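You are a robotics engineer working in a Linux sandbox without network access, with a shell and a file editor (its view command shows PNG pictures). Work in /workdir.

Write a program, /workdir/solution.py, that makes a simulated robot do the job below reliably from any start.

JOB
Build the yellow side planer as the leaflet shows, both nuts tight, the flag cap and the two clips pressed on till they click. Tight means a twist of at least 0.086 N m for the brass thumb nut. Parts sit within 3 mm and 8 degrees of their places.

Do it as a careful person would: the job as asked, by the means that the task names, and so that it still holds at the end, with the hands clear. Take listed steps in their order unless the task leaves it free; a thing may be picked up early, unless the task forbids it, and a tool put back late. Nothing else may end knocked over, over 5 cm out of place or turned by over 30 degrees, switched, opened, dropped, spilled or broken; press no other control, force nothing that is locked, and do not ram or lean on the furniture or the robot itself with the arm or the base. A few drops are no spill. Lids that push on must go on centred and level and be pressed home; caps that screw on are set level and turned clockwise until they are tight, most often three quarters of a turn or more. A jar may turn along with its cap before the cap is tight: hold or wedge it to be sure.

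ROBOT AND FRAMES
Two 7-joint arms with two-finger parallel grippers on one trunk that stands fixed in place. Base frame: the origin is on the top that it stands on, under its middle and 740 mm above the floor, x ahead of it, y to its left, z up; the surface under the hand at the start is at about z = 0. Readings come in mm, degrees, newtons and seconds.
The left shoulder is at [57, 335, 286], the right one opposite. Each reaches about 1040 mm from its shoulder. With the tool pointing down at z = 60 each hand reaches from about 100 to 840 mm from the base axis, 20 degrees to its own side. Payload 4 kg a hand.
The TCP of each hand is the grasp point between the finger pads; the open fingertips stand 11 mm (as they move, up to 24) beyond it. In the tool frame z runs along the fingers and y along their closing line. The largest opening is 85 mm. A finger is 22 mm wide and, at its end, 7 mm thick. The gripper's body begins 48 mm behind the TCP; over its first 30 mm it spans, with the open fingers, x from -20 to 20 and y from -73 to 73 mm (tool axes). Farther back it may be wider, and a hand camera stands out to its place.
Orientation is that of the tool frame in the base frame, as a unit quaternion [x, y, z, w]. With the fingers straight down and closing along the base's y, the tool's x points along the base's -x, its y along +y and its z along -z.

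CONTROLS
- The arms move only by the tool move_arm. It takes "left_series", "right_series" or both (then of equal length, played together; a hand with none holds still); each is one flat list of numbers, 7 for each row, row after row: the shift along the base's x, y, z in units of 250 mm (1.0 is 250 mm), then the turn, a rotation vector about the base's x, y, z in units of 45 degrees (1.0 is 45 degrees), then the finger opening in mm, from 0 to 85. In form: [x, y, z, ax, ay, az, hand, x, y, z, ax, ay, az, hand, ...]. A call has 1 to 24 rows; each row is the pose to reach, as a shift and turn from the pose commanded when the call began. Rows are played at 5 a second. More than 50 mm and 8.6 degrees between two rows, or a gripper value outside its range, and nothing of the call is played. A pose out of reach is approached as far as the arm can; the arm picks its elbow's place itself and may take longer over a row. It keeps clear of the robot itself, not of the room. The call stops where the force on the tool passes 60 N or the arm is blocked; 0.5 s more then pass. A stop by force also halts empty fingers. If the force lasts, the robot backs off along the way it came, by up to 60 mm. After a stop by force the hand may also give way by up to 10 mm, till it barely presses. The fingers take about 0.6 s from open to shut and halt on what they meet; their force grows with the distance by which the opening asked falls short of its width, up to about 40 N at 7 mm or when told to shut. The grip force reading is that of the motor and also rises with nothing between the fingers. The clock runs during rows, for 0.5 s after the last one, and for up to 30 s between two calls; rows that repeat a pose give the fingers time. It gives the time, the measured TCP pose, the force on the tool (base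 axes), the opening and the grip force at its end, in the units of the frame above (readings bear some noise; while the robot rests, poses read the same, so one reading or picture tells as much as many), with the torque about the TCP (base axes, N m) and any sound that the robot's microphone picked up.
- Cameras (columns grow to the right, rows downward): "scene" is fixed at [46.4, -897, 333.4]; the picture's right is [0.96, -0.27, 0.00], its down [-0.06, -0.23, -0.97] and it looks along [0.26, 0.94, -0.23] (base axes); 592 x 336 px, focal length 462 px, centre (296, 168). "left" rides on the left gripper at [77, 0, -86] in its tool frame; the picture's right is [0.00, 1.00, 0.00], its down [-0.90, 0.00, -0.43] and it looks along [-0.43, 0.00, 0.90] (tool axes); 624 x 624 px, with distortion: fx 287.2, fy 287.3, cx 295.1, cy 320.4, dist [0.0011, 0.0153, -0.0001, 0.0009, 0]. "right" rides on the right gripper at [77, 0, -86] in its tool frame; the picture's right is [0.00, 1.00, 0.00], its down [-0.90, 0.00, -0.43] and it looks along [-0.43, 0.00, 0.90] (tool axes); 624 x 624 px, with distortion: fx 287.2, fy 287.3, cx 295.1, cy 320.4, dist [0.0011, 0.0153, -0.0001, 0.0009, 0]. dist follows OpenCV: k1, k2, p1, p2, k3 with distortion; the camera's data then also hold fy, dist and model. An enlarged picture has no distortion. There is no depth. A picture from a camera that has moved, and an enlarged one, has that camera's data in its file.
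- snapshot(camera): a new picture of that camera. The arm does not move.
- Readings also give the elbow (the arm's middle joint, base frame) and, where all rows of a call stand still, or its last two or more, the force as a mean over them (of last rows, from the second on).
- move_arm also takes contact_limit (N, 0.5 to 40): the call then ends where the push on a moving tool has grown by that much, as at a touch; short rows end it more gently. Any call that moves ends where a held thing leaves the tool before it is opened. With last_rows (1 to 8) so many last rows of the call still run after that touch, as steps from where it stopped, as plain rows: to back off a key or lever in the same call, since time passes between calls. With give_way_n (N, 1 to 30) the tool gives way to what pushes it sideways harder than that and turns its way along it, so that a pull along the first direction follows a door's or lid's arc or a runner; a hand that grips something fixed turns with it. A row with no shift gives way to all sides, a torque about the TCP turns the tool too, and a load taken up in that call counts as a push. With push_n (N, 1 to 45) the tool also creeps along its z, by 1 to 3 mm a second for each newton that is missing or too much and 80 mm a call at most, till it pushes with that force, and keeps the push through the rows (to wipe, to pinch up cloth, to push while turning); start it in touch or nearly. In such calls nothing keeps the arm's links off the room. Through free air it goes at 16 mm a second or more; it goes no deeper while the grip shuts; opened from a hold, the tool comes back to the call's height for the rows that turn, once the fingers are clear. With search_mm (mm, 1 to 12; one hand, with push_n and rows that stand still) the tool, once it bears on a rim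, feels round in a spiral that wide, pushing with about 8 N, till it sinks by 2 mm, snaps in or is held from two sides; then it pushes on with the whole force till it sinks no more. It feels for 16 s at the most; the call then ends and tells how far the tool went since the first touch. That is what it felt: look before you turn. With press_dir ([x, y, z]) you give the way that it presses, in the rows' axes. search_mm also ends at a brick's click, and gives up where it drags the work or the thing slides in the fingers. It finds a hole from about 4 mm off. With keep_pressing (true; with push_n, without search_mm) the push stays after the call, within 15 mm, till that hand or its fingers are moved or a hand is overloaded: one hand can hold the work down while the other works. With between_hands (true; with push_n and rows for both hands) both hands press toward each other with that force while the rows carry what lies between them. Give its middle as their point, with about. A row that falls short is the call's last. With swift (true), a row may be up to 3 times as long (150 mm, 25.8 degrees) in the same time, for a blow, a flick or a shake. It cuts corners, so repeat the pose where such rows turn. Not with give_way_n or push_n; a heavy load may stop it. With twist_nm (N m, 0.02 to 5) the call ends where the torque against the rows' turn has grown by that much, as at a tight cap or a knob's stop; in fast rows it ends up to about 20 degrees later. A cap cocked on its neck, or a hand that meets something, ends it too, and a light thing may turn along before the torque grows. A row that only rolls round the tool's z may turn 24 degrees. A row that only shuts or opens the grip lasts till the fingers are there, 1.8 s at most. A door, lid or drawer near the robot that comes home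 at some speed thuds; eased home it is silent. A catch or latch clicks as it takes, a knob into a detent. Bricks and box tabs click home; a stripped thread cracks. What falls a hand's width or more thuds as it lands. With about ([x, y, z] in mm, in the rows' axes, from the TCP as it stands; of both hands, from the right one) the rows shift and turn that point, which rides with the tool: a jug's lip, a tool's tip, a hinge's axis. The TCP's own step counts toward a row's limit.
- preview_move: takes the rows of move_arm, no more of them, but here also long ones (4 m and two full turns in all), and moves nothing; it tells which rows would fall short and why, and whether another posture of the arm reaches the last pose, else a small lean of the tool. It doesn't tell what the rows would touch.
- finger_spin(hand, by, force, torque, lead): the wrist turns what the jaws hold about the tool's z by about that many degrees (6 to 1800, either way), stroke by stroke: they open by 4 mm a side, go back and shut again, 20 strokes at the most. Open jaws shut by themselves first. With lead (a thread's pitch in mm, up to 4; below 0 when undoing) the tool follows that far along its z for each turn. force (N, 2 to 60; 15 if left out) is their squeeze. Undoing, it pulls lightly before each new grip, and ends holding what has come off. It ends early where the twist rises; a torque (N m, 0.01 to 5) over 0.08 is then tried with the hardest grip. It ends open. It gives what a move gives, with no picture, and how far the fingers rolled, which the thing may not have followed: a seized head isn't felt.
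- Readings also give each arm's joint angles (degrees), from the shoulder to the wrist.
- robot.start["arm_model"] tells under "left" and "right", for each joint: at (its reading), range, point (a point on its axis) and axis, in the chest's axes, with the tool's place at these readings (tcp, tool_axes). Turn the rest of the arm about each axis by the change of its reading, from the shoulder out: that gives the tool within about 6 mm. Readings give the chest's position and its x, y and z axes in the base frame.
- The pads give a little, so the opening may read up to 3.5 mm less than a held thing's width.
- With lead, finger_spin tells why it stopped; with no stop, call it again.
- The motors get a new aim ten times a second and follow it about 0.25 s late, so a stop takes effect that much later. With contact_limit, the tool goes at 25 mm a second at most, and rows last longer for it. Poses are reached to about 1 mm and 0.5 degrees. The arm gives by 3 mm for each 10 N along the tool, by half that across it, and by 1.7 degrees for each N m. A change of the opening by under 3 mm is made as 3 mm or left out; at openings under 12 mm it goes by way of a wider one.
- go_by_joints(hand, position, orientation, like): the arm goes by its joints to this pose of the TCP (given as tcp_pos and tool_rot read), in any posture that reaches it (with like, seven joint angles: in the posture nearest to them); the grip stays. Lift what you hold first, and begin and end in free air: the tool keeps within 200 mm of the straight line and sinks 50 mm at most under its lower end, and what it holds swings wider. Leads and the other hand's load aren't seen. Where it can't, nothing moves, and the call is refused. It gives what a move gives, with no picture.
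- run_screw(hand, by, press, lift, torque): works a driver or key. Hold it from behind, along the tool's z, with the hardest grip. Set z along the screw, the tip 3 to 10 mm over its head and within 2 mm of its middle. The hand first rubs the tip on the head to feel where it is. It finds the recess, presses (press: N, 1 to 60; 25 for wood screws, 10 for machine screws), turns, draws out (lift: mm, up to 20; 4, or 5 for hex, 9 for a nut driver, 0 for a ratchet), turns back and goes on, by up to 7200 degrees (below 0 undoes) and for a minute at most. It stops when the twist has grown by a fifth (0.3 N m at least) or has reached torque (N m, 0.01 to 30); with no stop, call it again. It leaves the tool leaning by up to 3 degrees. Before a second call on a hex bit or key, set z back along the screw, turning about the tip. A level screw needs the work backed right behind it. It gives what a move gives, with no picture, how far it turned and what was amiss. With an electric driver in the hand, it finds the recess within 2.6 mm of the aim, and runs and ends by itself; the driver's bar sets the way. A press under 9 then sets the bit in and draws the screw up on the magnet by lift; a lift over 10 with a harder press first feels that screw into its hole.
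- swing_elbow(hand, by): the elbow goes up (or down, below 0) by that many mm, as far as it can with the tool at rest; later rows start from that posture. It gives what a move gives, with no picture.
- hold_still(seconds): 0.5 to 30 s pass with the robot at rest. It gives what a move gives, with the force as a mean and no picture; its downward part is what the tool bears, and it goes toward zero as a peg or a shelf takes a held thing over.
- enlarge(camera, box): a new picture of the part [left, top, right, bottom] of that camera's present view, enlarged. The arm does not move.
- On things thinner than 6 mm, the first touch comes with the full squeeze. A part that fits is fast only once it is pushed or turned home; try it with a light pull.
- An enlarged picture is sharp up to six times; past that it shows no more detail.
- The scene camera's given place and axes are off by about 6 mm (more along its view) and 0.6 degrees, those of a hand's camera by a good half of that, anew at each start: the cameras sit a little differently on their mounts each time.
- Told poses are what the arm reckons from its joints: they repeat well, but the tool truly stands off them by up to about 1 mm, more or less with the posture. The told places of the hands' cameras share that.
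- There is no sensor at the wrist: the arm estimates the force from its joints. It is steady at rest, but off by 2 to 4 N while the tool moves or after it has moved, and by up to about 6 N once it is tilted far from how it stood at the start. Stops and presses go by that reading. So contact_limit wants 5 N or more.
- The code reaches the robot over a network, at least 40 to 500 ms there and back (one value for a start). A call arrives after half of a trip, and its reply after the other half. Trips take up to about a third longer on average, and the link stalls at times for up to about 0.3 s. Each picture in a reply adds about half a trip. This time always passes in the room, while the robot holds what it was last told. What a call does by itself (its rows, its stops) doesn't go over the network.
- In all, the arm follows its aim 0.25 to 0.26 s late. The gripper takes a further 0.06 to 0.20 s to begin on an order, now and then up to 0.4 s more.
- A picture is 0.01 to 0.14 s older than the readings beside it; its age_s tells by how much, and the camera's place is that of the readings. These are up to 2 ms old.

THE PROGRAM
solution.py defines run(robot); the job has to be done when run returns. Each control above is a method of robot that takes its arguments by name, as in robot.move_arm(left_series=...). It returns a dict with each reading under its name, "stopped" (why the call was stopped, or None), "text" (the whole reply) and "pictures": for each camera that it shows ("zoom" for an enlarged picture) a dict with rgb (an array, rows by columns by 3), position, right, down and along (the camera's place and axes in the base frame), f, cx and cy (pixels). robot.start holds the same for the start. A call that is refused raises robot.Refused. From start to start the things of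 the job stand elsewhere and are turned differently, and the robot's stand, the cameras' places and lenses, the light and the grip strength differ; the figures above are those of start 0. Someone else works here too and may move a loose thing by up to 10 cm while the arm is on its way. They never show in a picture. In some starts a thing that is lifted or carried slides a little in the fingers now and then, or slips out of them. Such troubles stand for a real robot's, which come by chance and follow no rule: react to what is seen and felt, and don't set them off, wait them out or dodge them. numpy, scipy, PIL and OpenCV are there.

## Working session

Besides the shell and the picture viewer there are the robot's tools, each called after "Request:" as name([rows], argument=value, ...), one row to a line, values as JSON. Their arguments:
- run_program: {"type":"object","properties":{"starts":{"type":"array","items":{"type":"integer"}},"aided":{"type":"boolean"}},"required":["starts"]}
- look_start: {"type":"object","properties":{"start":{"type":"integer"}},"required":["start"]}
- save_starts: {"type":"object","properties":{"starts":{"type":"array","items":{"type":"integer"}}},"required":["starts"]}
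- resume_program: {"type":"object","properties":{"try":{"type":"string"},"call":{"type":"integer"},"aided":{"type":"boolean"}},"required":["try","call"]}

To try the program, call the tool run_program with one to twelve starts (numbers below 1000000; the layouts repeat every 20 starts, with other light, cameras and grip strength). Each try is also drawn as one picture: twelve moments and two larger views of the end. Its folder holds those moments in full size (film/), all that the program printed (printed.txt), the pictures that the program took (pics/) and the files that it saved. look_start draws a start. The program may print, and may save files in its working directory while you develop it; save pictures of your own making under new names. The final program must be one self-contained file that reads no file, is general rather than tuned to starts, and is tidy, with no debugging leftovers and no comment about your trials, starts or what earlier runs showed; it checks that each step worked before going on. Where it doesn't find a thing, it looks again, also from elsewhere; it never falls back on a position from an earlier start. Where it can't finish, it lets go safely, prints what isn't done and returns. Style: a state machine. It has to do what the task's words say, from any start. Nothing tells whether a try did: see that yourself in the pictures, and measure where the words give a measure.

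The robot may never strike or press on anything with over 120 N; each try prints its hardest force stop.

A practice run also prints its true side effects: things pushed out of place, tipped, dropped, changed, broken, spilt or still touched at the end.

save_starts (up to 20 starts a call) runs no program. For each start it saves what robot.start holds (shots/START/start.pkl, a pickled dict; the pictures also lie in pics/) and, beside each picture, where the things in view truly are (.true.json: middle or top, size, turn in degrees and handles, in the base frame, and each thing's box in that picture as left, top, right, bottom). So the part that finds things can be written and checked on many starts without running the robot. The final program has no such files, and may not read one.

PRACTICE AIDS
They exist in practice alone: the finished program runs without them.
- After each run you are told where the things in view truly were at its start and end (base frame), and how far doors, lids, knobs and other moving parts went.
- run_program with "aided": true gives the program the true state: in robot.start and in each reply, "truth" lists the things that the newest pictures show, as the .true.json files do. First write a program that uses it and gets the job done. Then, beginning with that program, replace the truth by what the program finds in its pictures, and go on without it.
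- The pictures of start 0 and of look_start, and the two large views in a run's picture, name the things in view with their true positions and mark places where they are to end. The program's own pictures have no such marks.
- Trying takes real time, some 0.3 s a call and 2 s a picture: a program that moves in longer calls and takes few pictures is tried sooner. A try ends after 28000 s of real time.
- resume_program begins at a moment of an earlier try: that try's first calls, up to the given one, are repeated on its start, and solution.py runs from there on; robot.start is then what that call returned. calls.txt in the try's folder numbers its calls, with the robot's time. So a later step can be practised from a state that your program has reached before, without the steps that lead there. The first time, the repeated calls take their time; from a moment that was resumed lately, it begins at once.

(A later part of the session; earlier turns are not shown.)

```bash
cd /workdir; cat src/e_kinds.py src/f_world.py
```

```text
# ---------------------------------------------------------------- how each kind of part lies, is held and goes on

UPRIGHT, ON_SIDE, UPSIDE_DOWN = np.eye(4), turn(EY, 90), turn(EY, 180)
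ROUND = 24
ALL_ROUND, ACROSS_X, ACROSS_Y = range(0, 360, 360 // ROUND), (90, 270), (0, 180)
TILTS = [base + tilt for base in (0, 90, 180, 270) for tilt in (-30, -20, -10, 0, 10, 20, 30, 37, 45, 53)]
ASIDES = (0, -5, 5)


@dataclass(eq=False)
class Pinch:
    """A place at which to hold a part. With no yaw and no tilt the tool points down its z and closes along its y."""
    place: np.ndarray
    yaws: tuple
    width: float
    insets: tuple           # how far behind the fingertips the place may lie, the best first
    tilts: tuple = tuple(TILTS)
    asides: tuple = (0,)    # how far off the pads' middle line it may lie
    cost: float = 0.0


@dataclass(eq=False)
class Grip:
    tool: np.ndarray        # the tool's pose in the part's frame, once the part is held
    taking: np.ndarray      # and while the fingers shut: they turn the part by the difference
    width: float
    cost: float = 0.0
    sound: bool = True      # whether it is square, and in the middle of the pads
    rakes: bool = False     # whether the fingers only slide the part along
    draws: bool = False     # whether for that they come down short of it, at `taking`, and reach in to pinch it


@dataclass(eq=False)
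class Kind:
    name: str
    shape: Shape
    colour: str
    pinches: list
    rests: list                     # the turns in which it lies on a top, the usual one first
    symmetry: int = 1               # in how many turns about its z it looks the same
    reversible: bool = False        # whether it looks the same upside down
    bored: bool = False             # whether a dark hole in its underside tells its ends apart
    gentle: bool = False            # whether more than a touch would swing it in the fingers
    engages: float = 10.0           # how far above its seat it meets what guides it
    drops: float = 0.0              # from how far above its seat it may be let go
    overshoot: float = 2.5          # how far past its seat it is aimed, to be sure of a touch
    squeeze: float = 18.0           # by how much the opening asked falls short of its width
    steepest: float = 62.0          # how far the tool may lean as it is set in place
    tips: tuple = (0,)              # how far off upright it may be let go, to tip onto its foot
    painted: Shape = None           # the part of it that has its colour
    balance: np.ndarray = None      # its centre of weight
    makeshifts: list = ()           # pinches that only serve to get it out of a cramped place

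    def __post_init__(self):
        self.painted = self.painted or self.shape
        self.balance = self.shape.skin().mean(axis=0) if self.balance is None else self.balance

    @property
    def soft(self):
        return self.squeeze < 10

    @property
    def plain(self):
        """Its colour, if it has that all over."""
        return self.colour if self.painted is self.shape else None

    def askew(self, T):
        return min(angle_between(T[2, :3], rest[2, :3]) for rest in self.rests) > 4

    def usual(self, T):
        """Of the poses in which the part looks as it does in that one, one that is close to a rest."""
        if self.symmetry == ROUND and abs(T[2, 2]) < 0.9:
            return T @ turn(EZ, np.degrees(np.arctan2(-T[2, 1], -T[2, 0])))
        alike = [T @ turn(EZ, 360 * k / self.symmetry) for k in range(self.symmetry)]
        alike += [T @ shift(*2 * self.shape.middle) @ UPSIDE_DOWN] if self.reversible else []
        return max(alike, key=lambda A: min(0.9, max(A[2, :3] @ rest[2, :3] for rest in self.rests)))

    def height(self, T, seat):
        """How far the part at that pose is above its seat; a raised corner of its body counts, too."""
        corners = self.shape.solids[0].corners
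        return max(T[2, 3] - seat[2, 3], (apply(T, corners) - apply(seat, corners))[:, 2].max() - 1)

    def grips(self, T, cramped=False):
        """The grips from above for the part at that pose; for a cramped place also skew ones, and at the pads' edges."""
        skews = [(0, 0, 0), (18, 0, 0), (-18, 0, 0), (0, 0, 20), (0, 0, -20)] if cramped else [(0, 0, 0)]
        for pinch in itertools.chain(self.pinches, self.makeshifts if cramped else ()):
            rolling = pinch.yaws is ALL_ROUND and abs(T[2, 2]) < 0.9        # a shallow grip would let it roll out
            for yaw, tilt, skew in itertools.product(pinch.yaws, pinch.tilts, skews):
                if skew[2] and pinch.yaws is ALL_ROUND and not rolling:
                    continue
                square = pinch.place @ turn(EZ, yaw) @ turn(EY, 180 + tilt)
                skewed = square @ pose(rotation(skew))
                up = T[2, :3] @ skewed[:3, :3]
                if up[0] < -0.45 or abs(up[1]) > 0.45 or up[2] > -0.57:
                    continue
                for inset, aside in itertools.product(pinch.insets, ASIDES + (-8, 8) if cramped else pinch.asides):
                    back = shift(aside, 0, inset - fingertip(pinch.width - 2))
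                    cost = pinch.cost + (abs(inset - pinch.insets[0]) + abs(aside)) / 8 + any(skew) + (rolling and inset < 3)
                    yield Grip(square @ back, skewed @ back, pinch.width, cost, not cramped)

    def straddles(self, T, way):
        """The poses in which the fingers stand before and behind the part at that pose, to rake it along a level way."""
        centre, ground = apply(T, self.balance), self.shape.lowest(T)
        for across in (side * rotation(EZ * yaw) @ way for side in (1, -1) for yaw in range(-30, 31, 15)):
            spread = (apply(T, self.shape.skin()) - centre) @ across
            middle, width = centre + across * (spread.min() + spread.max()) / 2, np.ptp(spread)
            if width > 65:
                continue
            outline = pad(width + 8, 1).corners * (1, 0, 1)
            for tilt, above in itertools.product(range(-20, 55, 10), (3, 6.5)):
                tool = pose(np.c_[np.cross(across, EZ), across, EZ], np.r_[middle[:2], ground + above]) @ turn(EY, 180 + tilt)
                grip = inv(T) @ tool @ shift(*-outline[np.argmin(outline @ tool[2, :3])])
                yield Grip(grip, grip, width, 8 * (1 - abs(across @ way)) + above / 8, rakes=True)


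def foam_kind(name, length):
    places, tilts = (0, -10, 10) if length < 60 else (0,), TILTS[1:8]
    pinches = [Pinch(shift(0, y, 14), ACROSS_X, 49, (3, 6, 9), tilts, cost=abs(y) / 25) for y in places]
    if length < 60:
        pinches += [Pinch(shift(x, 0, 14), ACROSS_Y, 49, (3, 6, 9), tilts, cost=abs(x) / 25) for x in places]
    else:
        pinches += [Pinch(shift(0, y, 14), ACROSS_X, 49, (6, 9), tilts, cost=2.5) for y in (-25, 25)]
    return Kind(name, foam_shape(length), "white", pinches, [UPRIGHT], 4 if length < 60 else 2, reversible=True,
                gentle=True, drops=6, overshoot=0, squeeze=9, painted=Shape([box((-24, 24), (0.5 - length / 2, length / 2 - 0.5), (17, 18))]))


def bracket_kind(name, post, height):
    place = shift(0, post, min(height - 8, 30))
    pinches = [Pinch(place, ACROSS_X, 12, (7, 4)), Pinch(place, ACROSS_Y, 12, (7, 4), cost=1.0),
               Pinch(shift(0, post, height - 4), ACROSS_Y, 12, (7, 4), cost=1.5)]
    return Kind(name, bracket_shape(post, height), "black", pinches, [UPRIGHT, ON_SIDE, turn(EY, -90), turn(EX, -90)],
                engages=16, drops=2, steepest=35)


def endwise(length, insets):
    return Pinch(shift(z=length / 2) @ turn(EX, 90), ACROSS_Y, length, insets, cost=2.0)


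def clip_kind(colour):
    pinches = [Pinch(shift(z=16), ACROSS_Y, 15, (4, 2, 7)), Pinch(shift(z=26), ACROSS_X, 14, (4, 2, 7), cost=0.7),
               Pinch(shift(z=21), ACROSS_Y, 14.6, (4, 2), cost=1.0), Pinch(shift(z=7), ACROSS_Y, 16, (4, 2), cost=1.5),
               Pinch(shift(z=6), ACROSS_X, 16, (4, 2), cost=2.0), Pinch(shift(z=28), ACROSS_X, 14, (12,), (0,)), endwise(42, (4, 2))]
    return Kind(f"{colour} clip", clip_shape(), colour, pinches, [ON_SIDE, UPRIGHT, turn(EX, 90)], 2, engages=9.5)


SLUG = Kind("slug", slug_shape(), "grey",
            [Pinch(shift(z=14), ALL_ROUND, 15, (3, 6), asides=ASIDES), Pinch(shift(z=9), ALL_ROUND, 15, (5, 3), cost=0.5),
             endwise(18, (4, 2))], [UPRIGHT, ON_SIDE], ROUND, reversible=True, gentle=True, drops=6, tips=(0, 16))
LONG_FOAM, SHORT_FOAM = foam_kind("long foam float", 114), foam_kind("short foam float", 49)
COVER = Kind("cover", cover_shape(), "yellow", [Pinch(shift(-30, -8, 21), ACROSS_X, 10, (6,), (0, 15))], [UPRIGHT],
             engages=29, drops=18, steepest=20)
TOW_ARM, TAIL_BRACKET = bracket_kind("tow arm", 38, 49.5), bracket_kind("tail bracket", 36, 21.2)
NUT = Kind("thumb nut", nut_shape(), "brass", [Pinch(shift(z=7), ALL_ROUND, 17.5, (4.5, 2.5), asides=ASIDES), endwise(12.5, (5, 3))],
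           [UPRIGHT, UPSIDE_DOWN, ON_SIDE], ROUND, bored=True, steepest=3, tips=(0, 16, 32))
FLAG = Kind("flag", flag_shape(), "orange", [Pinch(shift(z=5), ACROSS_Y, 16, (3.5, 2), range(-15, 31, 15))], [UPRIGHT],
            engages=18, drops=3, steepest=20, painted=Shape(flag_shape().solids[2:]), balance=np.array([20, -1, 3]),
            makeshifts=[Pinch(shift(x, 0, 4.5), ACROSS_Y, 4, (2,), (0,), cost=2 + x / 40) for x in (24, 44, 64)])
CAP = Kind("flag cap", cap_shape(), "black", [Pinch(shift(z=5.5), ALL_ROUND, 13.5, (4, 2), asides=ASIDES), endwise(12, (4, 2))],
           [UPRIGHT, UPSIDE_DOWN, ON_SIDE], ROUND, bored=True, steepest=20, tips=(0, 16, 32))
RED_CLIP, BLUE_CLIP = clip_kind("red"), clip_kind("blue")
HULL = Kind("hull", hull_shape(), "yellow", [], [UPRIGHT])
PARTS = [COVER, LONG_FOAM, SHORT_FOAM, FLAG, RED_CLIP, BLUE_CLIP, NUT, TOW_ARM, TAIL_BRACKET, SLUG, CAP]

DECK = 26.6                         # the cover's top, in the hull's frame
POCKET_FLOOR = HALF_THICKNESS - POCKET_DEPTH
IN_JIG = {HULL: footed(HULL.shape, 0), COVER: footed(COVER.shape, HALF_THICKNESS - DECK)}


@dataclass(eq=False)
class Step:
    kind: Kind
    seat: np.ndarray        # in the hull's frame
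    way: str = "set"        # "set", "screw" or "press"

    @property
    def leeway(self):
        """A part that gets this close above its seat has found it."""
        return {"set": 2.8, "screw": 7.6, "press": 5.0}[self.way]


STEPS = [Step(SLUG, shift(x, y, POCKET_FLOOR + 1)) for x, y in SLUG_HOLES] + [
    Step(LONG_FOAM, shift(13, np.mean(POCKETS[0]), POCKET_FLOOR)),
    Step(SHORT_FOAM, shift(13, np.mean(POCKETS[1]), POCKET_FLOOR)),
    Step(COVER, shift(z=DECK - HALF_THICKNESS)),
    Step(TOW_ARM, shift(*STUDS[0], DECK)),
    Step(TAIL_BRACKET, shift(*STUDS[1], DECK)),
    Step(NUT, shift(*STUDS[0], DECK + 6), "screw"),
    Step(NUT, shift(*STUDS[1], DECK + 6), "screw"),
    Step(FLAG, shift(*PIVOT, DECK)),
    Step(CAP, shift(*PIVOT, DECK + 9.3), "press"),
    Step(RED_CLIP, shift(STUDS[0][0], STUDS[0][1] + 38, DECK + 49.5), "press"),
    Step(BLUE_CLIP, shift(STUDS[1][0], STUDS[1][1] + 36, DECK + 21.2), "press")]


# ---------------------------------------------------------------- what stands where

class Pillar(Solid):
    """A solid with all that lies under it: a hand that is clear of it can come straight down."""

    def __init__(self, corners, rounding=0.0):
        corners = np.asarray(corners, float)
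        super().__init__(np.vstack([corners, corners * (1, 1, 0) - 60 * EZ]), rounding)
        self.low, self.high = self.corners.min(axis=0) - rounding, self.corners.max(axis=0) + rounding


class Thing:
    def __init__(self, kind, T):
        self.kind = kind
        self.pose = T
        self.pillars = [Pillar(apply(T, solid.corners), solid.rounding) for solid in kind.shape.solids]

    @property
    def middle(self):
        return apply(self.pose, self.kind.shape.middle)

    @property
    def skin(self):
        return apply(self.pose, self.kind.shape.skin())


ROOMY = 4.0     # more spare room than this is not worth having


def spare_room(pillars, points, needs):
    """By how much the tightest of the points has more room than it needs."""
    reach = np.max(needs) + ROOMY
    low, high = points.min(axis=0) - reach, points.max(axis=0) + reach
    spare = min(ROOMY, float((points[:, 2] - needs).min()))
    for pillar in pillars:
        if (pillar.low < high).all() and (pillar.high > low).all():
            near = np.flatnonzero(points[:, 2] < pillar.high[2] + reach)
            near = near[((points[near] > pillar.low - reach) & (points[near] < pillar.high + reach)).all(axis=1)]
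            if len(near):
                spare = min(spare, float((pillar.gap(points[near]) - needs[near]).min()))
    return spare


def hand_room(pillars, tool, opening):
    points, needs = hand_probes(round(opening))
    return spare_room(pillars, apply(tool, points), needs)


BOARD = Shape([box((-120, 180), (-380, 380), (-BOARD_TOP, 0))])         # in the hull's frame, as are the next two
BLOCKS = Shape([box((-58, -46), (-20, 20), (-1, 9)), box((46, 58), (-20, 20), (-1, 9)), box((-20, 20), (-139, -127), (-1, 9)),
                box((-4, 4), (110, 118), (-1, 9)), box((55, 75), (-216, -186), (-1, 8)), box((21, 73), (-309, -301), (-1, 8))])
LEAFLET = Shape([Solid([(x, y, z - BOARD_TOP) for x, z in ((192, 0), (390, 272), (420, 272)) for y in (-270, 260)])])


def on_board(hull):
    return levelled(raised(hull, BOARD_TOP - hull[2, 3]))


class World:
    """The board, the hull in its jig, the parts that are on it, and the loose ones."""

    def __init__(self):
        self.board = self.hull = None
        self.bench = []
        self.clutter = []           # pillars for what is no part of the job
        self.loose = []
        self.seats = {}             # for each step that is done, its part's pose in the hull's frame
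        self.built = {}

    def set_board(self, hull):
        """Lays out the board, the jig and the leaflet around the hull."""
        self.board = hull
        self.bench = [Pillar(apply(hull, solid.corners)) for solid in BOARD.solids + BLOCKS.solids + LEAFLET.solids]
        self.set_hull(hull)

    def in_jig(self, hull):
        gap = step_between(self.board, hull)
        return np.hypot(*gap[:2]) < 5 and abs(gap[5]) < 2.5

    def set_hull(self, T):
        """The board has moved along with a hull that is farther off than its jig allows."""
        if not self.in_jig(T):
            self.set_board(T)
        self.hull = Thing(HULL, T)
        self.built = {step: Thing(step.kind, T @ seat) for step, seat in self.seats.items()}

    def build_in(self, step, T):
        self.seats[step] = inv(self.hull.pose) @ T
        self.built[step] = Thing(step.kind, T)

    def take_out(self, step):
        del self.seats[step], self.built[step]

    @property
    def todo(self):
        return [step for step in STEPS if step not in self.seats]

    def seat(self, step, near=None):
        """Where the step's part is to end; of the turns in which it looks the same, the one nearest to a pose."""
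        seats = [self.hull.pose @ step.seat @ turn(EZ, 360 * k / step.kind.symmetry) for k in range(step.kind.symmetry)]
        return seats[0] if near is None else max(seats, key=lambda T: T[:3, 0] @ near[:3, 0])

    def is_on(self, step, thing):
        """Whether a loose thing has found the step's seat, fastened or not."""
        seat = self.seat(step, thing.pose)
        gap = step_between(seat, thing.pose)
        return bool(thing.kind is step.kind and np.hypot(*gap[:2]) < 3 and np.linalg.norm(gap[3:]) < 9
                    and -3 < thing.kind.height(thing.pose, seat) < step.leeway)

    @contextlib.contextmanager
    def supposing(self, thing, moved):
        """The world as it would be with a loose thing moved."""
        loose = self.loose
        self.loose = [moved if t is thing else t for t in loose]
        try:
            yield
        finally:
            self.loose = loose

    def things(self, without=None):
        return [thing for thing in [self.hull, *self.built.values(), *self.loose] if thing not in (without, None)]

    def screens(self, without=None):
        """The things as they hide others, lowered a little so that they leave what stands on them in view."""
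        board = [] if self.board is None else [(BOARD, self.board), (LEAFLET, self.board)]
        return [(shape, raised(T, -1.2)) for shape, T in board + [(t.kind.shape, t.pose) for t in self.things(without)]]

    def pillars(self, without=None):
        return self.bench + self.clutter + [p for thing in self.things(without) for p in thing.pillars]


class Relief:
    """The heights of all that a part can lie on, in cells of a millimetre, with some play at each edge."""

    CORNER = np.array([0, -700])
    SIZE = np.array([750, 1400])

    def __init__(self, world=None, without=None):
        heights = np.full(self.SIZE[::-1], 0 if world else BOARD_TOP, np.float32)
        tops = []
        if world:
            bearers = world.bench[:-1] + [p for t in world.things(without) for p in t.pillars]
            tops = [(p.high[2], p.high[2], p.corners) for p in bearers]
            hollows = [flat(rectangle((-12, 38), ends), 0) for ends in POCKETS] + [ring(x, y, 0, 9) for x, y in SLUG_HOLES]
            rim, floor = world.hull.pillars[0].high[2] + 0.1, world.hull.pose[2, 3] + POCKET_FLOOR
            tops += [(rim, floor, apply(world.hull.pose, hollow)) for hollow in hollows]
        for _, height, corners in sorted(tops, key=lambda top: top[0]):
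            outline = cv2.convexHull(np.round((corners[:, :2] - self.CORNER) * 8).astype(np.int32))
            cv2.fillConvexPoly(heights, outline, float(height), shift=3)
        play = cv2.getStructuringElement(cv2.MORPH_ELLIPSE, (5, 5))
        self.low, self.high = cv2.erode(heights, play), cv2.dilate(heights, play)

    def under(self, points, level):
        """The heights under the points; close to an edge, whichever is nearest to the level."""
        cells = np.clip(np.round(points[..., :2] - self.CORNER).astype(int), 0, self.SIZE - 1)
        return np.clip(level, self.low[cells[..., 1], cells[..., 0]], self.high[cells[..., 1], cells[..., 0]])

    def levels(self, point, radius):
        """The heights that take up some room around a point."""
        around = np.vstack([ring(*point, radius * share) for share in (0.1, 0.4, 0.7, 1.0)])
        heights, counts = np.unique(np.round(self.under(around, 0.0)), return_counts=True)
        return heights[np.argsort(-counts)[:3]]

    def settle(self, kind, T, level):
        """The pose in which a part comes to rest if it sinks and tips, its weight staying over the same spot."""
        centre = apply(T, kind.balance)
        skin = apply(T, kind.shape.skin(max(2.5, kind.shape.size / 40))) - centre
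        rot = np.eye(3)
        for step in (8, 8, 8, 8, 4, 4, 2, 1, 0.5):
            tries = np.array([rot] + [rotation(axis) @ rot for axis in ring(0, 0, 0, step, 8)])
            points = skin @ tries.transpose(0, 2, 1)
            heights = (self.under(points + centre, level) - points[..., 2]).max(axis=1)
            best = np.argmin(heights + 0.012 * step * (np.arange(9) > 0))
            rot = tries[best]
        return pose(rot, np.r_[centre[:2], heights[best]]) @ shift(*-centre) @ T
```

```bash
cd /workdir; cat src/g_plan.py
```

```text
# ---------------------------------------------------------------- planning a pick and its place

LOOK_HEIGHT = 110.0         # how far the arm has to be free to rise over a grip
TRAVEL_HEIGHT = 215.0       # of an empty hand
LIFT = 25.0                 # how far a part is lifted before it is looked at
HOVER = 15.0                # how far above its first touch a part arrives
STROKE = 30.0               # how far the hand rolls to either side as it turns a nut
WALLS = (730.0, 570.0)      # x and y that the arms stay short of
BONE = 48.0                 # the arms' radius
MAST = np.r_[[(0, 0, 25, 58), (35, 0, 100, 45), (-35, 0, 100, 50)], np.linspace((-5, 0, 120, 32), (-190, 0, 760, 32), 17)]
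OWN_COLUMN = np.array([(0, 0, z, 57) for z in range(0, 201, 25)] + [(0, 0, 245, 60), (0, 0, 285, 66)], float)
OTHER_COLUMN = np.r_[OWN_COLUMN[:-2], [(0, 0, 245, 72), (0, 0, 285, 82)]]


@dataclass(eq=False)
class Goal:
    """Where a part is to be set."""
    pose: np.ndarray
    step: Step = None           # None for a stopover
    cost: float = 0.0
    landing: np.ndarray = None  # where it comes to rest

    def __post_init__(self):
        self.landing = self.pose if self.landing is None else self.landing

    @property
    def engages(self):
        return self.step.kind.engages if self.step else 0.0

    @property
    def stroke(self):
        return STROKE if self.step and self.step.way == "screw" else 0.0

    def suits(self, grip):
        """Whether a part in that grip can be set here, for all that the tool's lean tells."""
        place = self.pose @ grip.tool
        centred = not self.stroke or np.hypot(*grip.tool[:2, 3]) < 2
        return centred and lean(place) <= (self.step.kind.steepest if self.step else 55) and abs(place[2, 1]) < 0.05


@dataclass(eq=False)
class Plan:
    arm: Arm
    thing: Thing
    grip: Grip
    goal: Goal
    opening: float              # of the fingers as they come down
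    joints: np.ndarray          # at the grip
    cost: float


def lean(tool):
    return float(np.degrees(np.arccos(np.clip(-tool[2, 2], -1, 1))))


def rights(rest, thing):
    """Whether the thing would be more upright in that rest."""
    return rest[2, 2] > thing.pose[2, 2] + 0.5


def looking_down(x, y, z, yaw=0.0):
    return shift(x, y, z) @ turn(EZ, yaw) @ UPSIDE_DOWN


def parked(arm):
    """Joint angles that keep an arm high and out of the other one's way."""
    return arm.chain.signs * (20 if arm.chain.shoulder[1] > 0 else -50, -8, 0, 75, 0, 100, 0)


class Planner:
    """Finds grips and ways. With slack it keeps smaller margins: a part never sits in the fingers quite as planned."""

    def __init__(self, world, arms, slack=0):
        self.world = world
        self.arms = arms
        self.slack = slack
        self.columns = [(0, 0)] + [arm.chain.shoulder[:2] for arm in arms]
        self.balls = {}             # for each arm, the rest of the robot
        for arm, other in (arms, arms[::-1]):
            columns = [column + np.r_[a.chain.shoulder[:2], 0, 0] for a, column in ((arm, OWN_COLUMN), (other, OTHER_COLUMN))]
            bones = other.chain.bones(parked(other))
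            hand = apply(other.chain.forward(parked(other))[0], [(0, 0, -110), (0, 0, -30)])
            self.balls[arm] = np.vstack([MAST, *columns, np.c_[bones, np.full(len(bones), BONE)], np.c_[hand, (105, 80)]])

    def leeway(self, arm, joints):
        """By how much the arm and its hand keep farther from the robot and the walls than they have to."""
        bones, balls = arm.chain.bones(joints), self.balls[arm]
        hand = apply(arm.chain.forward(joints)[0], hand_outline(50))
        near = np.r_[balls, np.c_[bones[:5], np.full(5, BONE)]]
        near = near[np.linalg.norm(near[:, :3] - hand.mean(axis=0), axis=1) < near[:, 3] + 180]
        return min((cdist(bones[3:], balls[:, :3]) - balls[:, 3]).min() - BONE - 10,
                   (cdist(hand, near[:, :3]) - near[:, 3]).min(initial=50) - 8,
                   (WALLS - bones[:, :2]).min() - BONE, (WALLS - hand[:, :2]).min())

    def fits(self, arm, joints, pillars):
        """Whether the arm keeps clear of the robot and the room."""
        bones = arm.chain.bones(joints)[3:]
        needs = np.full(len(bones), BONE + 10 - 6 * self.slack)
        return self.leeway(arm, joints) > -3 * self.slack and spare_room(pillars, bones, needs) >= 0

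    def postures(self, arm, tool, pillars):
        """The joints, the easiest first, with which the arm reaches a pose and fits there."""
        for _, rough in arm.chain.postures(tool):
            joints = arm.chain.follow(rough, tool, 4)
            if arm.chain.strain(joints) < np.inf and self.fits(arm, joints, pillars):
                yield joints

    def glide(self, arm, joints, poses, pillars):
        """The joints after rows through the poses, or None if the arm would not get through."""
        for k, goal in enumerate(poses):
            before, joints = joints, arm.chain.follow(joints, goal)
            if np.abs(joints - before).max() > 22 + 4 * self.slack or arm.chain.spare(joints).min() < 3.5 - 2 * self.slack:
                return None
            if (len(poses) - 1 - k) % 2 == 0 and not self.fits(arm, joints, pillars):
                return None
        return joints

    def above(self, arm, joints, tool):
        """The pose and joints to which the arm can rise straight up, to the height at which it travels."""
        pillars = self.world.pillars()
        for higher in line(tool, raised(tool, TRAVEL_HEIGHT - tool[2, 3]), 20, 5) if tool[2, 3] < TRAVEL_HEIGHT - 5 else ():
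            next_joints = self.glide(arm, joints, [higher], pillars)
            if next_joints is None:
                break
            tool, joints = higher, next_joints
        return tool, joints

    def passable(self, arm, joints, end):
        """Whether an arm with an empty hand can go straight from some joint angles to others."""
        pillars = self.world.pillars()
        return all(self.fits(arm, between, pillars) and hand_room(pillars, raised(arm.chain.forward(between)[0], -15), 60) >= 0
                   for between in np.linspace(joints, end, int(np.abs(end - joints).max() / 6) + 3)[1:-1])

    def route(self, arm, joints, start, goal, pillars, load):
        """A low way up from the start, across, and down to the goal: its poses and the last joints, or None."""
        points = np.vstack([hand_probes(30)[0][::5], load])
        needs = np.full(len(points), 12.0)
        for height in max(start[2, 3], goal[2, 3]) + np.arange(0, 180, 20):
            first, last = (raised(T, height - T[2, 3]) for T in (start, goal))
            if min(spare_room(pillars, apply(T, points), needs) for T in (first, last)) < 0:
                continue
            up = line(start, first, 25, 5)
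            lifted = self.glide(arm, joints, up, pillars)
            if lifted is None:
                return None
            ends = sorted(arm.chain.postures(last), key=lambda entry: entry[0] + np.linalg.norm(entry[1] - lifted) / 60)
            ways = [self.sweep(arm.chain, lifted, end, first, last) for _, end in ends[:2]] + [line(first, last, 25, 5)]
            too_low = False
            for across in ways:
                if any(spare_room(pillars, apply(T, points), needs) < 0 for T in across):
                    too_low = True
                    continue
                rest = across + line(last, goal, 25, 5)
                arrived = self.glide(arm, lifted, rest, pillars)
                if arrived is not None:
                    return up + rest, arrived
            if not too_low:
                return None
        return None

    @staticmethod
    def sweep(chain, joints, end, first, last):
        """Level poses from first to last, near the way that the joints would take the tool."""
        count = int(np.abs(end - joints).max() / 3) + 1
        poses = [chain.forward(joints + (end - joints) * k / count)[0] for k in range(count + 1)]
        slips = step_between(poses[0], first), step_between(poses[-1], last)
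        kept = [first]
        for k, T in enumerate(poses[1:], 1):
            T = nudged(T, slips[0] * (1 - k / count) + slips[1] * k / count)
            T[2, 3] = last[2, 3]
            if k == count or np.linalg.norm(step_between(kept[-1], T) / (25, 25, 25, 5, 5, 5)) > 0.55:
                kept += line(kept[-1], T, 30, 6)
        return kept[1:]

    def pick_cost(self, thing, grip):
        """What speaks against taking the thing so, and the opening to come down with."""
        tool = thing.pose @ grip.taking
        others = self.world.pillars(without=thing)
        shut = hand_room(others, tool, grip.width)
        best = (np.inf, 0.0)
        for gap in (6.0, 4.0, 9.0, 2.5, 12.0) if shut >= 0 else ():
            opening = grip.width + 2 * gap
            spare = min(shut + 2, hand_room(others, tool, opening) + 1, hand_room(thing.pillars, tool, opening) + 1.5)
            if spare >= 2 - self.slack:
                best = min(best, (max(0.0, 4.5 - spare) * 0.3 + abs(gap - 6) * 0.05, opening))
            if best[0] < 0.2:
                break
        return best

    def place_cost(self, thing, grip, goal):
        """What speaks against setting the thing down so, and how far above the goal it has to be let go."""
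        others = self.world.pillars(without=thing)
        for early in np.arange(0, (thing.kind.drops if goal.step else 5) + 0.5):
            tool = raised(goal.pose @ grip.tool, early)
            spare = min(hand_room(others, tool @ turn(EZ, roll), grip.width + gap)
                        for gap in (0, 8) for roll in np.arange(-goal.stroke, goal.stroke + 1, 15))
            if spare >= 0:
                return 0.2 * early + 0.1 * max(0.0, 2 - spare), early
        return (2.0, early) if spare >= -0.8 * self.slack else (np.inf, 0.0)

    def carriage(self, arm, joints, start, thing, grip, goal):
        """The poses that carry a held thing from the start to over its goal, or None if it could not be set there."""
        place, pillars = goal.pose @ grip.tool, self.world.pillars(without=thing)
        hover = raised(place, goal.engages + HOVER)
        way = self.route(arm, joints, start, hover, pillars, apply(inv(grip.tool), thing.kind.shape.skin(6.0)))
        end = way and self.glide(arm, way[1], line(hover, place, 25, 5), pillars)
        return way[0] if end is not None and abs(end[6]) + goal.stroke < 168 + 4 * self.slack else None

    def pushing(self, arm, kind, seat):
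        """An upright pose in which the shut fingers touch the top of a seated part, and the joints for it."""
        pillars, yaw = self.world.pillars(), yaw_of(arm.aim @ UPSIDE_DOWN)
        for by in (0, 30, -30, 60, -60, 90, -90, 135, -135, 180):
            tool = looking_down(*apply(seat, (0, 0, kind.shape.top + fingertip(0))), yaw + by)
            for joints in self.postures(arm, tool, pillars) if hand_room(pillars, tool, 0) >= 0 else ():
                if self.glide(arm, joints, line(tool, raised(tool, LOOK_HEIGHT), 25, 5), pillars) is not None:
                    return tool, joints
        raise Setback(f"the {arm.name} arm does not reach over the {kind.name}")

    def seats(self, step):
        return [Goal(self.world.seat(step) @ turn(EZ, 360 * k / step.kind.symmetry), step) for k in range(step.kind.symmetry)]

    def free_spots(self, thing, count=3):
        """Places on the board with much room around them, for the thing to be set down and taken anew."""
        pillars = [p for p in self.world.pillars(without=thing) if p.high[2] > BOARD_TOP + 2]
        grid = apply(self.world.board, [(x, y, 3) for x in range(-75, 136, 15) for y in range(-315, 316, 15)])
        room = np.min([p.gap(grid) for p in pillars], axis=0)
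        size = thing.kind.shape.size / 2
        bases = cdist(grid[:, :2], [arm.chain.shoulder[:2] for arm in self.arms]).min(axis=1)
        worth = np.minimum(room - size, 55) - np.abs(bases - 400) / 6
        spots = []
        for k in np.argsort(-worth):
            if len(spots) < count and room[k] > size + 8 and all(np.linalg.norm(grid[k] - s) > 80 for s in spots):
                spots.append(grid[k])
        return spots

    def stopovers(self, thing, rests):
        """Goals at which the thing lies on a free spot in one of those rests, or tips into one that is more upright than it is."""
        def laid(T):
            T = T @ shift(*-thing.kind.shape.middle)
            return raised(T, BOARD_TOP - thing.kind.shape.lowest(T))

        goals = []
        for (rank, spot), (order, rest) in itertools.product(enumerate(self.free_spots(thing)), enumerate(rests)):
            tips = thing.kind.tips[:None if rest is UPRIGHT else 2] if rights(rest, thing) else (0,)
            for tip, yaw in itertools.product(tips, range(0, 360, 30)):
                T = shift(*spot) @ turn(EZ, yaw) @ rest
                goals.append(Goal(laid(T @ turn(EY, tip)), cost=0.3 * rank + 0.5 * order + tip / 40, landing=laid(T)))
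        return goals

    def raking(self, thing, barred):
        """The plan to slide the thing over level ground to where it has more room, or None."""
        relief, level = Relief(self.world, without=thing), thing.kind.shape.lowest(thing.pose)
        higher = [p for p in self.world.pillars(without=thing) if p.high[2] > level + 2]

        def tightness(by):
            at = thing.middle[None] * (1, 1, 0) + by
            return np.linalg.norm(np.minimum(np.r_[[p.gap(at)[0] - 45 for p in higher], cdist(at[:, :2], self.columns)[0] - 170], 0))

        def snags(by):
            return np.sum(np.abs(relief.under(thing.skin + by, level) - level) > 2)

        def goals(way):
            return [Goal(shift(*way * far) @ thing.pose, cost=tightness(way * far) / 15) for far in (50, 90)
                    if tightness(way * far) < tightness(0) - 10 and not snags(way * far)
                    and all(snags(way * by) <= snags(0) for by in range(5, far, 5))]

        def best(grips_for):
            plans = [Search(self, thing, goals(way), barred, grips_for(way)).run() for way in ring(0, 0, 0, 1, 24)]
            return min(filter(None, plans), key=lambda plan: plan.cost, default=None)

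        return best(functools.partial(thing.kind.straddles, thing.pose)) or best(functools.partial(self.draws, thing))

    def draws(self, thing, way):
        """The grips that reach in low, against a level way, for a thing at the foot of a column, and stay farther from that than the thing."""
        def distance(points):
            return cdist(points[:, :2], self.columns).min()

        nearest, others = distance(thing.skin), self.world.pillars(without=thing)
        for grip in thing.kind.straddles(thing.pose, np.cross(EZ, way)) if nearest < 90 else ():
            tool = thing.pose @ grip.taking
            if lean(tool) > 42 and unit(tool[:3, 2] * (1, 1, 0)) @ way < -0.98 and hand_room(others, tool, grip.width + 8) >= 0:
                back = max(0.0, min(nearest + 1, 60) - distance(apply(tool, hand_outline(round(grip.width + 8)))))
                inner, outer = (inv(thing.pose) @ shift(*way * by) @ tool for by in (back, 50))
                if back < 9:
                    yield Grip(inner, outer, grip.width, grip.cost + back / 3, rakes=True, draws=True)

    def goals_for(self, plan, grip):
        """The goals to try for a thing that is held so: the planned one, like ones, then any stopover."""
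        thing, planned = plan.thing, plan.goal
        like = self.seats(planned.step) if planned.step else []
        like.sort(key=lambda goal: -goal.pose[:3, 0] @ planned.pose[:3, 0])
        aside = self.stopovers(thing, thing.kind.rests) + [Goal(thing.pose)]
        aside.sort(key=lambda goal: goal.cost + np.linalg.norm(step_between(planned.pose, goal.pose)[3:]) / 30)
        for goal in [planned] + like[1:] + aside:
            if lean(goal.pose @ grip.tool) < 68 and self.place_cost(thing, grip, goal)[0] < np.inf:
                yield goal

    def choose(self, things, step, barred):
        """The plan for one of some like things. One that has fallen on the hull goes first."""
        hull = self.world.hull.pillars[0]
        fallen = [thing for thing in things if hull.gap(thing.middle[None] * (1, 1, 0))[0] < 0]
        for group in (fallen, things):
            direct = [Search(self, thing, self.seats(step), barred).run() for thing in group] if len(group) > 1 else []
            plan = min(filter(None, direct), key=lambda plan: plan.cost, default=None)
            plan = plan or next(filter(None, (self.plan(thing, step, barred) for thing in group)), None)
            if plan:
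                return plan
        return None

    def plan(self, thing, step, barred):
        """How to take the thing to its seat or else to a stopover: one from which it gets there, or one that brings it nearer to that."""
        kind, seats = thing.kind, self.seats(step)

        def righted(thing):
            return self.stopovers(thing, [rest for rest in kind.rests if rights(rest, thing)])

        def leads_to(goals_of, dearest=6.0):
            @functools.cache
            def accepts(goal):
                moved = Thing(kind, goal.landing)
                with self.world.supposing(thing, moved):
                    return Search(self, moved, goals_of(moved), dearest=dearest).run() is not None
            return accepts

        def stopover(goals, accepts=None):
            plans = (Search(self, thing, goals, barred, kind.grips(thing.pose, cramped), accepts).run() for cramped in (False, True))
            return next(filter(None, plans), None)

        direct = Search(self, thing, seats, barred).run()
        if direct and direct.cost < 5:
            return direct
        onward = self.stopovers(thing, [rest for rest in kind.rests if kind.symmetry != ROUND or rest is UPRIGHT])
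        if direct:      # an awkward one gives way to two much easier ones
            easier = leads_to(lambda _: seats, direct.cost - 3)
            return Search(self, thing, onward, barred, None, easier, direct.cost - 1.5).run() or direct
        alike = self.stopovers(thing, [rest for rest in kind.rests if abs(rest[2, 2] - thing.pose[2, 2]) <= 0.5])
        cramped = all(np.linalg.norm(spot - thing.middle) > 30 for spot in self.free_spots(thing))
        return (stopover(onward, leads_to(lambda _: seats)) or stopover(righted(thing))
                or righted(thing) and stopover(alike, leads_to(righted)) or cramped and stopover(alike) or None)


class Search:
    """Finds the cheapest way to take a thing and set it at one of some goals. The dear checks come last.

    `barred` lists arms with tool poses at which a pick has failed.
    """

    def __init__(self, planner, thing, goals, barred=(), grips=None, accepts=None, dearest=14.0):
        self.planner, self.thing, self.goals, self.barred = planner, thing, goals, barred
        self.grips, self.accepts, self.dearest = grips or thing.kind.grips(thing.pose), accepts, dearest
        self.pillars = planner.world.pillars(without=thing)
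        self.queue, self.order = [], itertools.count()
        self.known, self.failures = {}, collections.Counter()

    def push(self, cost, stage, *arguments):
        if cost < self.dearest:
            heapq.heappush(self.queue, (cost, next(self.order), stage, arguments))

    def recall(self, what, tool, find):
        key = what, np.round(tool[:3] * (50, 50, 50, 2)).astype(int).tobytes()
            self.known[key] = find()

    def strain(self, arm, tool):
        return self.recall(arm, tool, lambda: min([entry[0] for entry in arm.chain.postures(tool)], default=np.inf))

    def run(self):
        for grip in self.grips if self.goals else ():
            pick = self.thing.pose @ grip.taking
            if any(goal.suits(grip) for goal in self.goals[::1 if len(self.goals) < 30 else 12]):
                for arm in self.planner.arms:
                    self.push(grip.cost + (lean(pick) / 35) ** 2 + 4 * abs(pick[2, 1]), self.reach_pick, arm, grip, pick)
        while self.queue and self.failures.total() < 200:
            cost, _, stage, arguments = heapq.heappop(self.queue)
            plan = stage(cost, *arguments)
            if plan:
                return plan
        return None

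    def reach_pick(self, cost, arm, grip, pick):
        if not any(arm is other and np.linalg.norm(step_between(pick, T)) < 12 for other, T in self.barred):
            far = max(0.0, np.linalg.norm(pick[:2, 3] - arm.chain.shoulder[:2]) - 480) / 200
            self.push(cost + self.strain(arm, pick) + far, self.clear_pick, arm, grip, pick)

    def clear_pick(self, cost, arm, grip, pick):
        extra, opening = self.recall("pick", pick, lambda: self.planner.pick_cost(self.thing, grip))
        self.push(cost + extra, self.stand_at_pick, arm, grip, pick, opening)

    def stand_at_pick(self, cost, arm, grip, pick, opening):
        up = line(pick, raised(pick, LOOK_HEIGHT), 25, 5)
        ways = ((joints, self.planner.glide(arm, joints, up, self.pillars)) for joints in self.planner.postures(arm, pick, self.pillars))
        for rank, (joints, risen) in enumerate(itertools.islice((way for way in ways if way[1] is not None), 2)):
            tight = max(0.0, 20 - min(self.planner.leeway(arm, joints), self.planner.leeway(arm, risen))) / 8
            for goal in self.goals:
                if goal.suits(grip):
                    turned = np.linalg.norm(step_between(self.thing.pose, goal.pose)[3:])
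                    extra = 0.5 * rank + tight + goal.cost + (lean(goal.pose @ grip.tool) / 50) ** 2 + turned / 400
                    self.push(cost + extra, self.clear_place, Plan(arm, self.thing, grip, goal, opening, joints, cost))

    def clear_place(self, cost, plan):
        place = plan.goal.pose @ plan.grip.tool
        if self.strain(plan.arm, place) < np.inf:
            extra = self.recall("place", place, lambda: self.planner.place_cost(self.thing, plan.grip, plan.goal)[0])
            self.push(cost + self.strain(plan.arm, place) + extra, self.confirm, plan)

    def confirm(self, cost, plan):
        arm, grip, goal = plan.arm, plan.grip, plan.goal
        marks = (arm, grip), (arm, goal, round(yaw_of(goal.pose @ grip.tool @ UPSIDE_DOWN) / 30))
        if max(self.failures[mark] for mark in marks) >= 3 or self.accepts and not self.accepts(goal):
            return None
        pick = self.thing.pose @ grip.taking
        joints = arm.chain.follow(plan.joints, raised(pick, LIFT), 3)
        if self.planner.carriage(arm, joints, raised(pick, LIFT), self.thing, grip, goal) is None:
            self.failures.update(marks)
            return None
        plan.cost = cost
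        return plan
```

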